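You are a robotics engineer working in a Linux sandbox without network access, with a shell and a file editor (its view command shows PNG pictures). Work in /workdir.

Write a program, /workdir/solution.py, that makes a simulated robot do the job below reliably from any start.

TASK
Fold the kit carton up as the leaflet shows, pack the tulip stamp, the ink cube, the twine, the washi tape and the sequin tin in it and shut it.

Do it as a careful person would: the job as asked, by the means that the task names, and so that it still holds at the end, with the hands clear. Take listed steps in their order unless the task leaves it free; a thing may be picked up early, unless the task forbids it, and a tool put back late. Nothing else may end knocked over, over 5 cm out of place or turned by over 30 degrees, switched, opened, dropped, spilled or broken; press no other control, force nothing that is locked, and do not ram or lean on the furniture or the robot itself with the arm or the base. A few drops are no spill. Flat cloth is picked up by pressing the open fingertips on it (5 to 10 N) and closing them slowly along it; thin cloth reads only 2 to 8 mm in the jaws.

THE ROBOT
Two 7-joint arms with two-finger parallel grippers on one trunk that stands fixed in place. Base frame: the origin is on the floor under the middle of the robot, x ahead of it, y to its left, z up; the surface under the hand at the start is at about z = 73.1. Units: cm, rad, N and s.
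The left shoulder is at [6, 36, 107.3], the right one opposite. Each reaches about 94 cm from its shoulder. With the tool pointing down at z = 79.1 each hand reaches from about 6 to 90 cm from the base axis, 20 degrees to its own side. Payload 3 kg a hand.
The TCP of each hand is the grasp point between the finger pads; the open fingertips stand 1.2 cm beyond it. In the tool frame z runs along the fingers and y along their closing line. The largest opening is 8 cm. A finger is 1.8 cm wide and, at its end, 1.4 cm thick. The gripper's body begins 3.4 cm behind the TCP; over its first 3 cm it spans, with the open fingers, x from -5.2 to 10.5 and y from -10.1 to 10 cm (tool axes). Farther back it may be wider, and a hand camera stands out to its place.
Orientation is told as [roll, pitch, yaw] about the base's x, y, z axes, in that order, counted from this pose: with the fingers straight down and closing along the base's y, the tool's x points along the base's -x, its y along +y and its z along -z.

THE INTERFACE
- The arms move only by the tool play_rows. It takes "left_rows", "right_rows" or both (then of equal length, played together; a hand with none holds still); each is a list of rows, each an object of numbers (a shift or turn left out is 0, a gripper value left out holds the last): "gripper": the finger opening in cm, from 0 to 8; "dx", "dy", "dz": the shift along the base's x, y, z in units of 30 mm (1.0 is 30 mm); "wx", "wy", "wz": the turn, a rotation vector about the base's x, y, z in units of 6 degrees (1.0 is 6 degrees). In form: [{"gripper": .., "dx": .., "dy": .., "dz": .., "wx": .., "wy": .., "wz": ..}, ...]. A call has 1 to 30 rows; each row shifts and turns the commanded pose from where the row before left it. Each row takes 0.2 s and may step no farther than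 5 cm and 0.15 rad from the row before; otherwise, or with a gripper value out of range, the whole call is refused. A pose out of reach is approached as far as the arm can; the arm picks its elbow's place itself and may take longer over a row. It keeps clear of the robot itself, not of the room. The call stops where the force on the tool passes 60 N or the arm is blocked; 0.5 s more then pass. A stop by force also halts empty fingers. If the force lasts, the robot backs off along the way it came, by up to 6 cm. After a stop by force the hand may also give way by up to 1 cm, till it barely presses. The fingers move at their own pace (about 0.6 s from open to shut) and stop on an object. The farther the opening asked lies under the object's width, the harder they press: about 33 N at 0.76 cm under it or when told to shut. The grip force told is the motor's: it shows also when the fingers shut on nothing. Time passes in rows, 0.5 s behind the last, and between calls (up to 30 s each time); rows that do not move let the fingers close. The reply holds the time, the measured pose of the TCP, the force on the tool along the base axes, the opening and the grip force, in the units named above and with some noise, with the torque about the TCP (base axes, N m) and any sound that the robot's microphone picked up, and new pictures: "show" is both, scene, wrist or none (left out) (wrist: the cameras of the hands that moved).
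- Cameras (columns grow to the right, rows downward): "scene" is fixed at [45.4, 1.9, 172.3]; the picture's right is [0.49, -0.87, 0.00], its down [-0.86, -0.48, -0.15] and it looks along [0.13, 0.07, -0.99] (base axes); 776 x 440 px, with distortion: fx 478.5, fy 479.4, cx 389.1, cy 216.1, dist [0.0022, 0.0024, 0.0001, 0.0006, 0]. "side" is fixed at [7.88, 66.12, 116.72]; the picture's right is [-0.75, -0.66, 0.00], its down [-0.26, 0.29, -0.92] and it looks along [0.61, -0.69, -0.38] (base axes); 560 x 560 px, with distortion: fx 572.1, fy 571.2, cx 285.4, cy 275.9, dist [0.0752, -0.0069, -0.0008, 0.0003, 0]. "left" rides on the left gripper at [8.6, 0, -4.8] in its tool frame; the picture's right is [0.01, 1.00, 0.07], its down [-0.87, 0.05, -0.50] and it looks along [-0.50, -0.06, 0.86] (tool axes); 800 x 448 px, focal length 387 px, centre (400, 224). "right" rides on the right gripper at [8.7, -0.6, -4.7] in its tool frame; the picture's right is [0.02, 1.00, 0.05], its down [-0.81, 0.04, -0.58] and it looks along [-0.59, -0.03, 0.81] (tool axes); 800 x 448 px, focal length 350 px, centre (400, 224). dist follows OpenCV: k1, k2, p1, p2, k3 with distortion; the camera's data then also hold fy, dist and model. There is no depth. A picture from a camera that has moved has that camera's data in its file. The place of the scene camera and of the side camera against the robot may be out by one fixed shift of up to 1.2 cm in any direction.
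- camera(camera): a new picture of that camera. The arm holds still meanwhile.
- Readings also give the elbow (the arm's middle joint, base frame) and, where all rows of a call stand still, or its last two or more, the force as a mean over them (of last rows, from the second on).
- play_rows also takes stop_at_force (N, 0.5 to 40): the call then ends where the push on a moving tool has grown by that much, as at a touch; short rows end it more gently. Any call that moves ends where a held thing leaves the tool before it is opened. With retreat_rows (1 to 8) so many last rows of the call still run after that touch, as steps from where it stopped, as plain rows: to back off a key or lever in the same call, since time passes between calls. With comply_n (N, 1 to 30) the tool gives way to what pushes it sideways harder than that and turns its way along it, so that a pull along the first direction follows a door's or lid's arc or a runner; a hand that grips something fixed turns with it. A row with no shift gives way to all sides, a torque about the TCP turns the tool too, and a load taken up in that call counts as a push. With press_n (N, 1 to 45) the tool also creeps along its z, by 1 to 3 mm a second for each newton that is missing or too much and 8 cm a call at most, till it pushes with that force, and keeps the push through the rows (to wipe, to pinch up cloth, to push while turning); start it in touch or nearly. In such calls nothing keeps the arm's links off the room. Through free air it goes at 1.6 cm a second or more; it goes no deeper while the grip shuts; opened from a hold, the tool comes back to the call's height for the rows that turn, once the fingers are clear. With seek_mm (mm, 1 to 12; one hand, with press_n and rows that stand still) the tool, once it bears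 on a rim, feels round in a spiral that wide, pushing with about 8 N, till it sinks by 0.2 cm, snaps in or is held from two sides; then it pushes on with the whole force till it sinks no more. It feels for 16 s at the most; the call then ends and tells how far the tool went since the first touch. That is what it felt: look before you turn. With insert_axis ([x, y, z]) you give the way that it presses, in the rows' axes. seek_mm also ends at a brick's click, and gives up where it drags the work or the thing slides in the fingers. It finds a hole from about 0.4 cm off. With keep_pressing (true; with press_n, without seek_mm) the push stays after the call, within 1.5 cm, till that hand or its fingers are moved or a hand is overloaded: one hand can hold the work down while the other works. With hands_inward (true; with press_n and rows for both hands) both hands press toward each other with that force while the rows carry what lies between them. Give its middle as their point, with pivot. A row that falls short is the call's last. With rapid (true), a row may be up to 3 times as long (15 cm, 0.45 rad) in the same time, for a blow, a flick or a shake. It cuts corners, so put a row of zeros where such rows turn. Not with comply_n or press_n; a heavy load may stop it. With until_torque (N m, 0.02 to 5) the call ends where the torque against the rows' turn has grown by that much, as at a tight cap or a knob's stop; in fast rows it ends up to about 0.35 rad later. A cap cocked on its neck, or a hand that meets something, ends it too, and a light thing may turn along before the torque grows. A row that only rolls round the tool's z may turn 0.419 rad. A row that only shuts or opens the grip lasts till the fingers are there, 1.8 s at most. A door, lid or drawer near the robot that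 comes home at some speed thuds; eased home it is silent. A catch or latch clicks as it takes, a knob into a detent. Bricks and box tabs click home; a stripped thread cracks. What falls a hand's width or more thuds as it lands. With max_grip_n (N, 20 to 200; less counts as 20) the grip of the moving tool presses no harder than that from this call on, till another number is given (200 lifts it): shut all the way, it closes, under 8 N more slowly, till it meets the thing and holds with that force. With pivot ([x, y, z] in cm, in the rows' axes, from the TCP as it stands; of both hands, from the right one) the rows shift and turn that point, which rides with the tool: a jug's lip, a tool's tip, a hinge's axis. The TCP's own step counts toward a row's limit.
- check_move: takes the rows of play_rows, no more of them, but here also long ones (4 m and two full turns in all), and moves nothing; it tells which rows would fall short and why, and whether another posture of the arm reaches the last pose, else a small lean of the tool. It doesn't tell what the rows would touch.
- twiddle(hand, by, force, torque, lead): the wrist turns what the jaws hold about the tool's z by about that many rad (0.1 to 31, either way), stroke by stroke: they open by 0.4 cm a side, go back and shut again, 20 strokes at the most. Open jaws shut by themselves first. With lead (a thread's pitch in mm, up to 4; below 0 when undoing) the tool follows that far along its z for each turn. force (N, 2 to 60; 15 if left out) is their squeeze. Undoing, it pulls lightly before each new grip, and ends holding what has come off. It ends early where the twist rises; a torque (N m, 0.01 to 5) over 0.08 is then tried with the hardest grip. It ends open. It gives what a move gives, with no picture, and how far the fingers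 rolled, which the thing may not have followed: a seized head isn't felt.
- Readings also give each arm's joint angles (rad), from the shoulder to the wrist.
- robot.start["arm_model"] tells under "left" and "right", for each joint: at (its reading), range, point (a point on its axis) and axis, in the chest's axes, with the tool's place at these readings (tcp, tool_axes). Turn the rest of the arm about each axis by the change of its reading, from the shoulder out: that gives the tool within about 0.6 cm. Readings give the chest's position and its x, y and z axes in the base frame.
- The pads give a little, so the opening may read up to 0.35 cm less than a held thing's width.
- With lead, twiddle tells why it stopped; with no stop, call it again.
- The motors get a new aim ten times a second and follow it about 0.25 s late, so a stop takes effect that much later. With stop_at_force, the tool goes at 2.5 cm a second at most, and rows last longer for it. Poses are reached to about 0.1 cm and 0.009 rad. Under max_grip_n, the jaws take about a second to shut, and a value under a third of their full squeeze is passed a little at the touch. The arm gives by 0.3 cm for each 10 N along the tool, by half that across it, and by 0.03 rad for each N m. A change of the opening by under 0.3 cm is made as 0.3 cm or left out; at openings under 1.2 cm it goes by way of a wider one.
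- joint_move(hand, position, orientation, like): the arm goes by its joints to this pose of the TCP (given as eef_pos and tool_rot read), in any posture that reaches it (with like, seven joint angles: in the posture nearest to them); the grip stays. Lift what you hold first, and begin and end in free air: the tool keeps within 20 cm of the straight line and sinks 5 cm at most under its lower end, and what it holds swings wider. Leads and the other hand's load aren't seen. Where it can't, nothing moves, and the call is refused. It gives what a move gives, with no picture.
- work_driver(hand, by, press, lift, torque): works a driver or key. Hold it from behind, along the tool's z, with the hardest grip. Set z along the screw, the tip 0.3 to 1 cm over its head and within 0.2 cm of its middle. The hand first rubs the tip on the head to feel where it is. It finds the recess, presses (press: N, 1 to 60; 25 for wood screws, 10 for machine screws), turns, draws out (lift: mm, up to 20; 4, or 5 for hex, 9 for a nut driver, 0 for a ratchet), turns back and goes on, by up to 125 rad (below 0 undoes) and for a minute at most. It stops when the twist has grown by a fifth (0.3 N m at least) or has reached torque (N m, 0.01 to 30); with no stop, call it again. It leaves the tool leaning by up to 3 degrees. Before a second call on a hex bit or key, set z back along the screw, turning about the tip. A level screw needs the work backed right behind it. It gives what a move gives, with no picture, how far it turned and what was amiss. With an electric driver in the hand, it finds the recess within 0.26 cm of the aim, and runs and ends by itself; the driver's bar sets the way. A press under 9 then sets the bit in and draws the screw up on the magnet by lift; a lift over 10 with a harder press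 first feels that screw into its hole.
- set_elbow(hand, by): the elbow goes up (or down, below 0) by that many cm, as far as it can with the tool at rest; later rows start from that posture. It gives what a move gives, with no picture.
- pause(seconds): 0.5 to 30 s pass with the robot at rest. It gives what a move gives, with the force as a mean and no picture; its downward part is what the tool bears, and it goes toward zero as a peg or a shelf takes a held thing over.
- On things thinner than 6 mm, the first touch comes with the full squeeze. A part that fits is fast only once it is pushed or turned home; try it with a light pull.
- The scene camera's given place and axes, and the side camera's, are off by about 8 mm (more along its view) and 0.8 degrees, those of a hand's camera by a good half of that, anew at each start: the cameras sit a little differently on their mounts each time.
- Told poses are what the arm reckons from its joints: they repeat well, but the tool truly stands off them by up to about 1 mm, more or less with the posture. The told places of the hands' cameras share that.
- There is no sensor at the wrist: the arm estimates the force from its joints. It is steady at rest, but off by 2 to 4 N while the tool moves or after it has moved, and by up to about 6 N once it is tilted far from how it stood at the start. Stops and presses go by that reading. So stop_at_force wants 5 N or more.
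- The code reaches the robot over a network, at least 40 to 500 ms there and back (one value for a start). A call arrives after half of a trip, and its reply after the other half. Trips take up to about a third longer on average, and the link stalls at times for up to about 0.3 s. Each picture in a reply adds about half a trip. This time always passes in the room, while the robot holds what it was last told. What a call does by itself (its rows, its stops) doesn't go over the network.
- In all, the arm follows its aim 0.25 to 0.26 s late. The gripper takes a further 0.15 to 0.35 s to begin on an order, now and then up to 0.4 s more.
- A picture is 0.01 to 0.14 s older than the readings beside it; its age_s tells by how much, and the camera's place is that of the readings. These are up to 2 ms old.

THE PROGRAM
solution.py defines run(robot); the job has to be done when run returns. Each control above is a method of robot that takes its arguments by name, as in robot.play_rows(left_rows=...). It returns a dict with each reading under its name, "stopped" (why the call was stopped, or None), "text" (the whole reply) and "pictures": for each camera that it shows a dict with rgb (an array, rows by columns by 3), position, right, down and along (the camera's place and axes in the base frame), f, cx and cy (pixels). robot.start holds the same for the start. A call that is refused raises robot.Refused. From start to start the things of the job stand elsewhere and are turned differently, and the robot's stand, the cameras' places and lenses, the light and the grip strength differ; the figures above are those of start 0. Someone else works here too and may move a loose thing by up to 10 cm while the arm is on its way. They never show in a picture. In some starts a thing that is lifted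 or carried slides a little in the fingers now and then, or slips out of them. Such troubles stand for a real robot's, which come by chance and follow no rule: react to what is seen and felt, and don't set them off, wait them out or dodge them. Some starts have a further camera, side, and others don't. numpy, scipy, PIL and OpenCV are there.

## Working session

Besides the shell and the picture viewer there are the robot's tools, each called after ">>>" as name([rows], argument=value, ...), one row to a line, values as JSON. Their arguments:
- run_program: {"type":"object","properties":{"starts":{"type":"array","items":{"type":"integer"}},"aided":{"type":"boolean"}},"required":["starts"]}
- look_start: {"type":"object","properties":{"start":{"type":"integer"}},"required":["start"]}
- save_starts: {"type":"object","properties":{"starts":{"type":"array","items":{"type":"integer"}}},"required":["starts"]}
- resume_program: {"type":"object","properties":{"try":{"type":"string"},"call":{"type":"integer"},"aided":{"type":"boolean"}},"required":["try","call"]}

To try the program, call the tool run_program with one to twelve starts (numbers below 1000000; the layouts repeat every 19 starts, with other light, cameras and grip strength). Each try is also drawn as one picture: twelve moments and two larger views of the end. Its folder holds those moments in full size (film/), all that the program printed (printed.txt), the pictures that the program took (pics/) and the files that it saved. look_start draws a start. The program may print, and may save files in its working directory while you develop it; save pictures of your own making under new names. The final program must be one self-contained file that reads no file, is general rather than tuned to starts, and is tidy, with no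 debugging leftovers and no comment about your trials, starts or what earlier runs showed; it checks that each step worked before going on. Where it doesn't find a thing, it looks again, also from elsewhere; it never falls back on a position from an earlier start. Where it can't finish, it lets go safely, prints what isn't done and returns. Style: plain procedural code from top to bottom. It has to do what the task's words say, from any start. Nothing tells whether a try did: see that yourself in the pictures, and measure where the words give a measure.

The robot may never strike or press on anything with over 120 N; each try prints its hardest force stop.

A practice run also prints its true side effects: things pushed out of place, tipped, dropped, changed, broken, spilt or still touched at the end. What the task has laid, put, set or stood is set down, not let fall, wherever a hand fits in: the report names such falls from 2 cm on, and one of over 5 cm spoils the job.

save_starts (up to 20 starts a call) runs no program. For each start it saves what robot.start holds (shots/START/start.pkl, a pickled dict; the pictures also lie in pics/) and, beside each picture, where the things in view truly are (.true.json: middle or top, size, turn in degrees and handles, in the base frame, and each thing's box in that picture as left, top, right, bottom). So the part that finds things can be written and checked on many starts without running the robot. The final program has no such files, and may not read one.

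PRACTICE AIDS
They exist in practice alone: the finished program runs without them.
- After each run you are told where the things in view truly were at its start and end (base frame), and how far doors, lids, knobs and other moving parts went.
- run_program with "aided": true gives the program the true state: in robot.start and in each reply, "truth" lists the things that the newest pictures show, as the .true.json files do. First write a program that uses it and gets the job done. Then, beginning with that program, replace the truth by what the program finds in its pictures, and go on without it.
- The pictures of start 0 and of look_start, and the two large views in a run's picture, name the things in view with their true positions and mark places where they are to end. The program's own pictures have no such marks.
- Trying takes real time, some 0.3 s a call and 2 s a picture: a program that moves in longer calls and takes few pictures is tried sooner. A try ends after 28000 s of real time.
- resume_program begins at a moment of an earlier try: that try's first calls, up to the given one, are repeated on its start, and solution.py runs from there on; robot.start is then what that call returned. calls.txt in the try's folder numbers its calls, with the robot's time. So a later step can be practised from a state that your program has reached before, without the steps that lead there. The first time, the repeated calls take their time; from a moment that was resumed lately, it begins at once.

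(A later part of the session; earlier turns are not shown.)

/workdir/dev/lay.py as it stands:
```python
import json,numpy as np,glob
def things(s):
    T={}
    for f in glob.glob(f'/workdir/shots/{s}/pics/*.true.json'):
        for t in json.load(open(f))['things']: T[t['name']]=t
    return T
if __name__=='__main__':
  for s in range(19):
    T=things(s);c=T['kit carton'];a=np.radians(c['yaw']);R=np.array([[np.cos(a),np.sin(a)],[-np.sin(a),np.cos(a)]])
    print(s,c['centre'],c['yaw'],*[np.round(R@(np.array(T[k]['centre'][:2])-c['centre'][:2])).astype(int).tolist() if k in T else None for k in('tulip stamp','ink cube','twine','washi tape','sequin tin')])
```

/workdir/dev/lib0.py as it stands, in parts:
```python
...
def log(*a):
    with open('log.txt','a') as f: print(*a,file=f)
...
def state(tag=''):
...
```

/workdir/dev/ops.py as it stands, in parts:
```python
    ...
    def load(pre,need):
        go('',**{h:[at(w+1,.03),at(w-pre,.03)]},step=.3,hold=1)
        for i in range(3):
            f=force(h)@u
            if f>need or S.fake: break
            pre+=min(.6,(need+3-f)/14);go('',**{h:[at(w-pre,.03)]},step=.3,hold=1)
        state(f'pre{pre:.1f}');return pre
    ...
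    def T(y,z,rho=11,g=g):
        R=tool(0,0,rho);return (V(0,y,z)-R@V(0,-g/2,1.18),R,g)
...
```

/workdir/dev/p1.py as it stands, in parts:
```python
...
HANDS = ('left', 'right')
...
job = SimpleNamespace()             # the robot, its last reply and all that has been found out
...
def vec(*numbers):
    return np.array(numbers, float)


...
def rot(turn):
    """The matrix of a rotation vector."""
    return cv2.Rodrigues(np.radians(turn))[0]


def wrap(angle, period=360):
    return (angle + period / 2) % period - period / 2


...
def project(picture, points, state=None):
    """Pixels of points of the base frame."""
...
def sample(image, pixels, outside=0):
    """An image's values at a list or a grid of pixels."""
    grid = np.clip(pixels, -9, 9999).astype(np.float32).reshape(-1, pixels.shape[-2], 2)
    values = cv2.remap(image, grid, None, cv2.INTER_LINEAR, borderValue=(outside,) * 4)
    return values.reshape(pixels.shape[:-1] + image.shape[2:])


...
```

View /workdir/v/a.jpg

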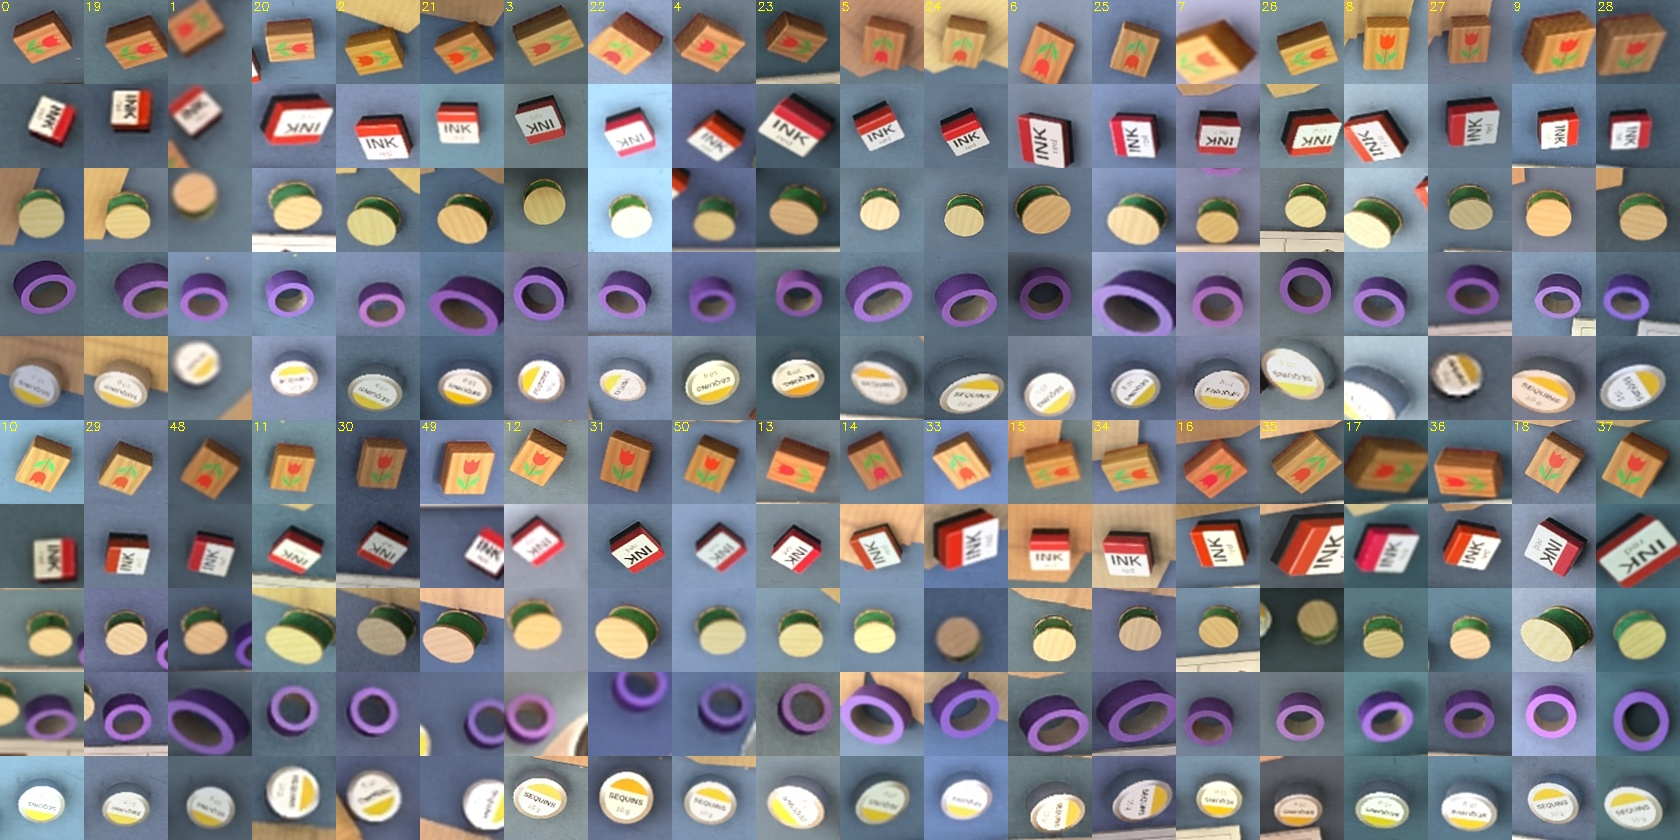

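```bash
cd /workdir && cat > dev/p2.py <<'E'


# ---------------------------------------------------------------- seeing the table and the things

def grid(low, high, pitch):
    """Points of the base frame's plane, rows along x and columns along y."""
    return np.stack(np.meshgrid(*map(np.arange, low, high, (pitch, pitch)), indexing='ij'), -1)


def from_above(picture, points, height):
    """The picture's colours at these points, so high over the table; 0 where it doesn't show them."""
    rgb = picture['rgb']
    if picture['name'] in HANDS:
        rgb = rgb[:int(.72 * len(rgb))]     # the fingers fill the rest
    pixels = project(picture, np.insert(points, 2, job.state['z'] + height, -1))
    shown = ((pixels > 1) & (pixels < vec(*rgb.shape[1::-1]) - 2)).all(-1, keepdims=True)
    return sample(rgb.astype(np.float32), pixels) * shown


def disc(radius):
    return cv2.getStructuringElement(cv2.MORPH_ELLIPSE, (2 * round(radius) + 1,) * 2)


def edge_field(image, faint):
    """Strength and doubled direction of the edges in an image; steps well over faint all count alike."""
    down, right = np.gradient(cv2.GaussianBlur(image, (0, 0), .7).reshape(*image.shape[:2], -1), axis=(0, 1))
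    field = np.dstack([(right ** 2 - down ** 2).sum(-1), (2 * right * down).sum(-1)])
    return field / (np.linalg.norm(field, axis=-1, keepdims=True) + faint ** 2)


def top_face(size, yaw):
    """The edge field of a disc (one length) or of a rectangle (two lengths), summing to one."""
    points = grid((-3.25, -3.25), (3.3, 3.3), FINE) @ rot(yaw * Z)[:2, :2]
    beyond = np.linalg.norm(points, axis=-1) - size / 2 if len(size) == 1 else (abs(points) - size / 2).max(-1)
    field = edge_field(np.clip(.5 - beyond / FINE, 0, 1), 9)
    return (field / np.linalg.norm(field, axis=-1).sum()).astype(np.float32)


def spot_things(picture, low, high):
    """The things that a picture shows between two corners: each by the outline of its top and by its colours."""
    points = grid(low, high, FINE)
    colours = from_above(picture, points, THING_HEIGHT)
    tones = np.log(colours + 15)
    red, green, blue = np.moveaxis(tones, -1, 0)
    field = edge_field(tones, .05)

    def mean(values, radius):
        patch = disc(radius / FINE)
        return cv2.filter2D(values.astype(np.float32), -1, patch / patch.sum())

    scarlet = (red - green > .75) & (red - blue > .4) & (green - blue < .6 * (red - green))
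    leafy = (green - red > .08) & (green - blue > .25)
    purple = (np.minimum(red, blue) - green > .1) & (red + blue - 2 * green > .55)
    lettered = mean(np.linalg.norm(edge_field(tones, .1), axis=-1), 1.1)
    pale = np.clip((mean(green, 1.4) - cv2.erode(mean(green, .2), disc(2.7 / FINE))) / .3, 0, 1) * (mean(purple, 2) < .15)
    cues = {'tulip stamp': np.minimum(mean(scarlet, 1.6) / .04, mean(green - red > -.1, 1.6) / .03),
            'ink cube': np.minimum(mean(scarlet, 2) / .08, mean(abs(red - blue) < .4, 1.4) / .4),
            'washi tape': mean(purple, 2.2) / .25,
            'twine': np.minimum(mean(leafy, 3) / .02 + .8, pale) * (lettered < .1),
            'sequin tin': pale * (lettered >= .1) * (mean(scarlet, 2) < .02)}
    allowed = (sample(job.room, (points - PLAN[0, 0])[..., ::-1] / COARSE) > 1) & (mean(colours[..., 1] == 0, 2) < .01)
    found = {}
    for name, (size, symmetry) in THINGS.items():
        for scale in (.9, .95, 1, 1.05, 1.1):
            for yaw in np.arange(0, symmetry, 7.5):
                face = top_face(vec(*size) * scale, yaw)
                score = sum(cv2.filter2D(field[..., i], -1, face[..., i]) for i in (0, 1))
                score *= np.minimum(cues[name], 1) * allowed
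                best = np.unravel_index(score.argmax(), score.shape)
                if score[best] > (found[name].score if name in found else .1):
                    found[name] = SimpleNamespace(at=points[best], yaw=yaw, width=size[0] * scale, score=score[best])
    return found


FINE, COARSE = .15, .5              # pitches of the views from above
PLAN = grid((15, -70), (110, 70), COARSE)
THING_HEIGHT = 1.95
THINGS = {'tulip stamp': ((3.6, 4.4), 180), 'ink cube': ((3.55, 3.55), 90), 'twine': ((3.8,), 1),
          'washi tape': ((4.4,), 1), 'sequin tin': ((4.5,), 1)}     # usual size of the top, and its symmetry
E
cat > dev/v4.py <<'E'
import pickle,sys,glob,time,os
sys.path[:0]=['.','dev']
exec(open('dev/p1.py').read()+open('dev/p2.py').read())
from lay import things
from multiprocessing import Pool
cv2.setNumThreads(1)
def one(s):
    st=pickle.load(open(f'shots/{s}/start.pkl','rb'));T=things(s);out=[]
    job.state={(n,i):0 for n in('scene',)+HANDS for i in range(6)};job.state['z']=T['kit carton']['foot_top_z'][0]
    P=np.array([T[n]['centre'][:2] for n in THINGS]);lo=vec(45,P[:,1].min()-2.5);hi=P.max(0)+2.5
    job.room=(((PLAN>lo)&(PLAN<hi)).all(-1)*9).astype('f4')
    for h in HANDS:
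        p={**st['pictures'][h],'name':h};f=spot_things(p,lo-3,hi+3)
        for n in THINGS:
            c=vec(*T[n]['centre']);u=project(p,c[None]+Z)[0];vis=45<u[0]<755 and 35<u[1]<295
            if n in f: out.append((s,h,n,vis,np.linalg.norm(f[n].at-c[:2]),f[n].score,wrap(f[n].yaw-T[n]['yaw'],THINGS[n][1]),f[n].width-T[n]['size'][0]))
            else: out.append((s,h,n,vis,99,0,0,0))
    return out
if __name__=='__main__':
    t=time.time();R=sum(Pool(os.cpu_count()).map(one,sorted(map(int,os.listdir('shots')))),[]);print(time.time()-t,os.cpu_count())
    for n in THINGS:
        r=[x for x in R if x[2]==n];g=[x for x in r if x[3] and x[4]<1.6]
        print(n,len(g),'score',np.percentile([x[5] for x in g],[0,10,50]).round(2),'yaw',np.abs([x[6] for x in g]).max(),'w',np.percentile([x[7] for x in g],[0,50,100]).round(2),'miss',[(x[0],x[1][0],round(float(x[5]),2)) for x in r if x[3] and x[4]>=1.6],'false',sorted([(round(float(x[5]),2),x[0],x[1][0]) for x in r if x[4]>=2])[-4:])
    S=np.array([[things(s)[n]['size'] for n in THINGS] for s in range(19)]);print(S.min(0).tolist(),S.max(0).tolist())
E
python3 dev/v4.py
```

```text
74.77094864845276 2
tulip stamp 29 score [0.4  0.83 0.89] yaw 4.0 w [-0.18  0.    0.18] miss [(2, 'l', 0.0), (2, 'r', 0.77), (7, 'l', 0.68), (8, 'l', 0.78), (12, 'r', 0.85), (29, 'r', 0.71), (34, 'l', 0.74), (50, 'r', 0.79)] false [(0.82, 14, 'l'), (0.82, 24, 'r'), (0.85, 37, 'r'), (0.89, 23, 'l')]
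ink cube 32 score [0.75 0.81 0.86] yaw 4.0 w [-0.15  0.05  0.23] miss [(8, 'l', 0.85), (16, 'l', 0.55)] false [(0.3, 49, 'l'), (0.31, 10, 'l'), (0.45, 11, 'l'), (0.61, 6, 'r')]
twine 28 score [0.84 0.88 0.95] yaw 0.0 w [-0.1  0.1  0.3] miss [(2, 'r', 0.95), (8, 'l', 0.86)] false [(0.4, 16, 'r'), (0.45, 10, 'l'), (0.45, 33, 'r'), (0.86, 8, 'l')]
washi tape 29 score [0.76 0.84 0.9 ] yaw 0.0 w [-0.24  0.02  0.24] miss [] false [(0.56, 50, 'l'), (0.57, 24, 'l'), (0.64, 13, 'l'), (0.67, 25, 'r')]
sequin tin 31 score [0.91 0.92 0.94] yaw 0.0 w [-0.25  0.    0.25] miss [(8, 'l', 0.72)] false [(0.66, 6, 'r'), (0.66, 50, 'r'), (0.72, 8, 'l'), (0.74, 3, 'r')]
[[3.6, 4.4, 2.0], [3.3, 3.3, 1.8], [3.5, 3.5, 1.9], [4.1, 4.1, 1.7], [4.2, 4.2, 1.7]] [[3.6, 4.4, 2.0], [3.8, 3.8, 2.0], [4.1, 4.1, 2.2], [4.7, 4.7, 1.9], [4.9, 4.9, 1.9]]
```

```bash
cd /workdir && ls && ls dev && cat dev/p1.py
```

```text
__pycache__
dev
last.sh
mk.sh
mont.py
pics
runs
shots
solution.py
start0
v
carton.py
e1.py
e10.py
e2.py
e3.py
e4.py
e5.py
e6.py
e7.py
e8.py
e9.py
fake.py
kin.py
lay.py
lib0.py
ops.py
p1.py
p2.py
s2.py
scan.py
top.py
v1.py
v2.py
v3.py
v4.py
"""Fold the kit carton, pack the five craft things in it and shut it.

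Lengths are in cm and angles in degrees. Unless said otherwise, places are in the carton's frame:
the origin is on the table under the middle of the carton's floor, y points to the lid and z up.
"""
import re
from types import SimpleNamespace

import cv2
import numpy as np
from scipy.spatial import cKDTree
from scipy.spatial.transform import Rotation

X, Y, Z = np.eye(3)
HANDS = ('left', 'right')
DOWN = np.diag([-1., 1., -1.])      # the tool's axes with the fingers straight down
TIP = 1.18                          # from the TCP to the end of the fingers
CARD = .3                           # thickness of the card
WALL, LID, FLAP = 5.1, 16.28, 4.19  # lengths of the panels

job = SimpleNamespace()             # the robot, its last reply and all that has been found out


class Trouble(Exception):
    """A step did not work."""


# ---------------------------------------------------------------- geometry

def vec(*numbers):
    return np.array(numbers, float)


def cos_sin(angle):
    return np.cos(np.radians(angle)), np.sin(np.radians(angle))


def rot(turn):
    """The matrix of a rotation vector."""
    return cv2.Rodrigues(np.radians(turn))[0]


def wrap(angle, period=360):
    return (angle + period / 2) % period - period / 2


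def die_cut():
    """The flat blank: for each panel its parent, a point of its crease, the way it points and its outline."""
    def whole(half):
        return half + [(-x, y) for x, y in half[::-1]]
    panels = {
        'floor': (None, (0, 0), Y, whole([(8.17, -8.68), (8.17, 8.68)])),
        'front': ('floor', (0, -8.68), -Y, whole([(8.34, -8.68), (8.34, -13.78)])),
        'top': ('front', (0, -13.78), -Y, whole([(7.9, -13.78), (7.9, -14.44)])),
        'inner': ('top', (0, -14.44), -Y, whole([(7.9, -14.44), (7.6, -19.3)])),
        'back': ('floor', (0, 8.68), Y, whole([(8.17, 8.68), (8.17, 13.78)])),
        'lid': ('back', (0, 13.78), Y, whole([(7.75, 13.78), (7.75, 30.06)])),
        'flap': ('lid', (0, 30.06), Y, whole([(7.1, 30.06), (5.95, 34.25)]))}
    side = [(8.17, -8.32), (13.27, -8.32), (13.27, 8.32), (8.17, 8.32)]
    ear = [(8.49, 8.32), (13.1, 8.32), (13.1, 12.3), (12.1, 14.2), (8.49, 14.2)]
    wing = [(7.75, 14.25), (9.2, 14.9), (10.3, 16), (11.2, 17.4), (11.9, 19.2), (11.9, 27.7), (7.75, 29.3)]
    tab = [(2.85, -19.3), (2.85, -19.6), (6.15, -19.6), (6.15, -19.3)]
    for name, s in (('near', -1), ('far', 1)):
        panels[name + ' side'] = ('floor', (s * 8.17, 0), s * X, vec(*side) * (s, 1))
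        panels[name + ' front ear'] = (name + ' side', (0, -8.32), -Y, vec(*ear) * (s, -1))
        panels[name + ' back ear'] = (name + ' side', (0, 8.32), Y, vec(*ear) * (s, 1))
        panels[name + ' wing'] = ('lid', (s * 7.72, 0), s * X, vec(*wing) * (s, 1))
        panels[name + ' tab'] = ('inner', (0, -19.3), -Y, vec(*tab) * (s, 1))
    return panels


def rim(outline):
    """Points along an outline: on the card's lower face, on its upper face, and a little farther along."""
    corners = vec(*outline)
    here, ahead = [], []
    for a, b in zip(corners, np.roll(corners, -1, 0)):
        points = np.linspace(a, b, int(np.linalg.norm(b - a) / .5) + 2)[:-1]
        here.append(points)
        ahead.append(points + .1 * (b - a) / np.linalg.norm(b - a))
    return np.stack([np.insert(np.vstack(p), 2, z, 1) for p, z in ((here, 0), (here, CARD), (ahead, 0))])


PANELS = die_cut()
RIMS = {name: rim(panel[3]) for name, panel in PANELS.items()}
CUTS = np.cumsum([points.shape[1] for points in RIMS.values()])[:-1]


def frame(state=None):
    """Origin and axes of the carton's frame in the base frame."""
    state = state or job.state
    return vec(state['x'], state['y'], state['z']), rot(state['yaw'] * Z)


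def carton_rims(state):
    """The rims of all panels in the base frame, folded to the angles in state."""
    placed = {None: frame(state)}
    for name, (parent, crease, way, _) in PANELS.items():
        origin, axes = placed[parent]
        if state[name]:
            crease, fold = vec(*crease, CARD / 2), rot(state[name] * vec(way[1], -way[0], 0))
            origin, axes = origin + axes @ (crease - fold @ crease), axes @ fold
        placed[name] = origin, axes
    return np.concatenate([placed[name][0] + RIMS[name] @ placed[name][1].T for name in PANELS], 1)


# ---------------------------------------------------------------- seeing the carton

def camera_pose(picture, state):
    """Place and axes of a picture's camera, with the error of its mount taken out."""
    error = vec(*[state[picture['name'], i] for i in range(6)])
    axes = np.column_stack([picture['right'], picture['down'], picture['along']])
    return picture['position'] + axes @ error[:3], axes @ rot(error[3:])


def project(picture, points, state=None):
    """Pixels of points of the base frame."""
    place, axes = camera_pose(picture, state or job.state)
    seen = (points - place) @ axes
    flat = seen[..., :2] / np.maximum(seen[..., 2:], 1)
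    if 'dist' in picture:
        k1, k2, p1, p2, k3 = picture['dist']
        r2 = np.minimum((flat ** 2).sum(-1, keepdims=True), 2)
        flat = flat * (1 + r2 * (k1 + r2 * (k2 + r2 * k3)) + 2 * flat @ vec([p2], [p1])) + r2 * vec(p2, p1)
    return flat * (picture['f'], picture.get('fy', picture['f'])) + (picture['cx'] - .5, picture['cy'] - .5)


def sample(image, pixels, outside=0):
    """An image's values at a list or a grid of pixels."""
    grid = np.clip(pixels, -9, 9999).astype(np.float32).reshape(-1, pixels.shape[-2], 2)
    values = cv2.remap(image, grid, None, cv2.INTER_LINEAR, borderValue=(outside,) * 4)
    return values.reshape(pixels.shape[:-1] + image.shape[2:])


def warmth(rgb):
    """High on the card, low on the table, and in between on the robot."""
    rgb = cv2.GaussianBlur(rgb.astype(np.float32), (0, 0), 1)
    return (rgb[..., 0] - rgb[..., 2]) / (rgb.sum(-1) + 30)


def silhouette(picture, pixels):
    mask = np.zeros(picture['rgb'].shape[:2], np.uint8)
    for panel in np.split(pixels[:2], CUTS, 1):
        hull = cv2.convexHull(np.round(np.clip(panel, -9999, 9999) * 8).astype(np.int32).reshape(-1, 2))
        cv2.fillConvexPoly(mask, hull, 1, shift=3)
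    return mask


def card_edges(picture):
    """Where card meets table in a picture: pixels, and normals that point off the card."""
    tone = warmth(picture['rgb'])
    mask = silhouette(picture, project(picture, carton_rims(job.state)))
    around = cv2.dilate(mask, np.ones((61, 61), np.uint8)) > mask
    if not mask.any() or not around.any():
        return np.zeros((1, 2)), np.zeros((1, 2))
    card, table = np.percentile(tone[mask > 0], 60), np.percentile(tone[around], 25)
    tone = (tone - table) / np.clip(card - table, .12, .35) - .5
    inside = (tone > 0).astype(np.uint8)
    rows, columns = np.nonzero(inside - cv2.erode(inside, None))
    slope = np.column_stack([g[rows, columns] for g in np.gradient(tone)[::-1]])
    steep = np.linalg.norm(slope, axis=1, keepdims=True) + 1e-6
    normals = -slope / steep
    pixels = np.column_stack([columns, rows]) + normals * tone[rows, columns, None] / steep
    sharp = np.flatnonzero(steep[:, 0] > .08)[:30000]
    pixels, normals = np.vstack([pixels[sharp], (0, 0)]), np.vstack([normals[sharp], (0, 0)])
    real = (sample(tone, pixels + 3 * normals) < -.2) & (sample(tone, pixels - 3 * normals) > .15)
    real[-1] = True
    return pixels[real], normals[real]


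def match(picture, state, reach):
    """Pair the outline that state predicts with the edges seen within reach (cm) of it."""
    rims = carton_rims(state)
    pixels = project(picture, rims, state)
    mask = silhouette(picture, pixels)
    along = pixels[2] - pixels[0]
    normals = along[:, ::-1] * (1, -1) / (np.linalg.norm(along, axis=1, keepdims=True) + 1e-9)
    index = np.tile(np.arange(len(normals)), 2)
    normals = np.vstack([normals, -normals])
    face = (((pixels[1] - pixels[0])[index] * normals).sum(1) > 0).astype(int)
    at = pixels[face, index]
    bare = (sample(mask, at + 2.5 * normals, 1) == 0) & (sample(mask, at + 6 * normals, 1) == 0)
    face, index, at, normals = face[bare], index[bare], at[bare], normals[bare]
    size = np.linalg.norm(rims[0, index] - picture['position'], axis=1) / picture['f']
    gap, nearest = picture['edges'].query(np.hstack([at, 30 * normals]))
    found = picture['edges'].data[nearest]
    agree = (found[:, 2:] * normals).sum(1) > 25
    miss = np.linalg.norm(found[:, :2] - at, axis=1) / (reach / size + 1.5)
    across = ((found[:, :2] - at) * normals).sum(1) / (reach / size + 1)
    weight = agree * (miss < 2.5) * np.clip(1 - across ** 2, 0, 1)
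    return face, index, found[:, :2], normals, weight


def fit(pictures, state, spread, reaches=(2, 2, 1, 1, .5, .5, .25, .15, .15)):
    """Move the entries of state named in spread (their uncertainty) until the outline fits the pictures.

    Gives the new state and, for each panel, how many cm of its rim were seen where they belong.
    """
    for picture in pictures:
        if 'edges' not in picture:
            pixels, normals = card_edges(picture)
            picture['edges'] = cKDTree(np.hstack([pixels, 30 * normals]))

    def moved(shift):
        return {**state, **{key: state[key] + s * spread[key] for key, s in zip(spread, shift)}}

    def errors(shift):
        trial = moved(shift)
        rims = carton_rims(trial)
        return np.concatenate([4 * shift] + [
            weight * ((project(picture, rims[face, index], trial) - found) * normals).sum(1)
            for picture, (face, index, found, normals, weight) in zip(pictures, pairs)])

    shift = np.zeros(len(spread))
    for reach in reaches:
        pairs = [match(picture, moved(shift), reach) for picture in pictures]
        now = errors(shift)
        slopes = np.column_stack([(errors(shift + step) - now) / .01 for step in .01 * np.eye(len(shift))])
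        shift -= np.linalg.lstsq(slopes, now, rcond=None)[0]
    seen = np.zeros(len(carton_rims(state)[0]))
    for _, index, _, _, weight in pairs:
        np.maximum.at(seen, index, weight)
    return moved(shift), {name: part.sum() / 2 for name, part in zip(PANELS, np.split(seen, CUTS))}
```

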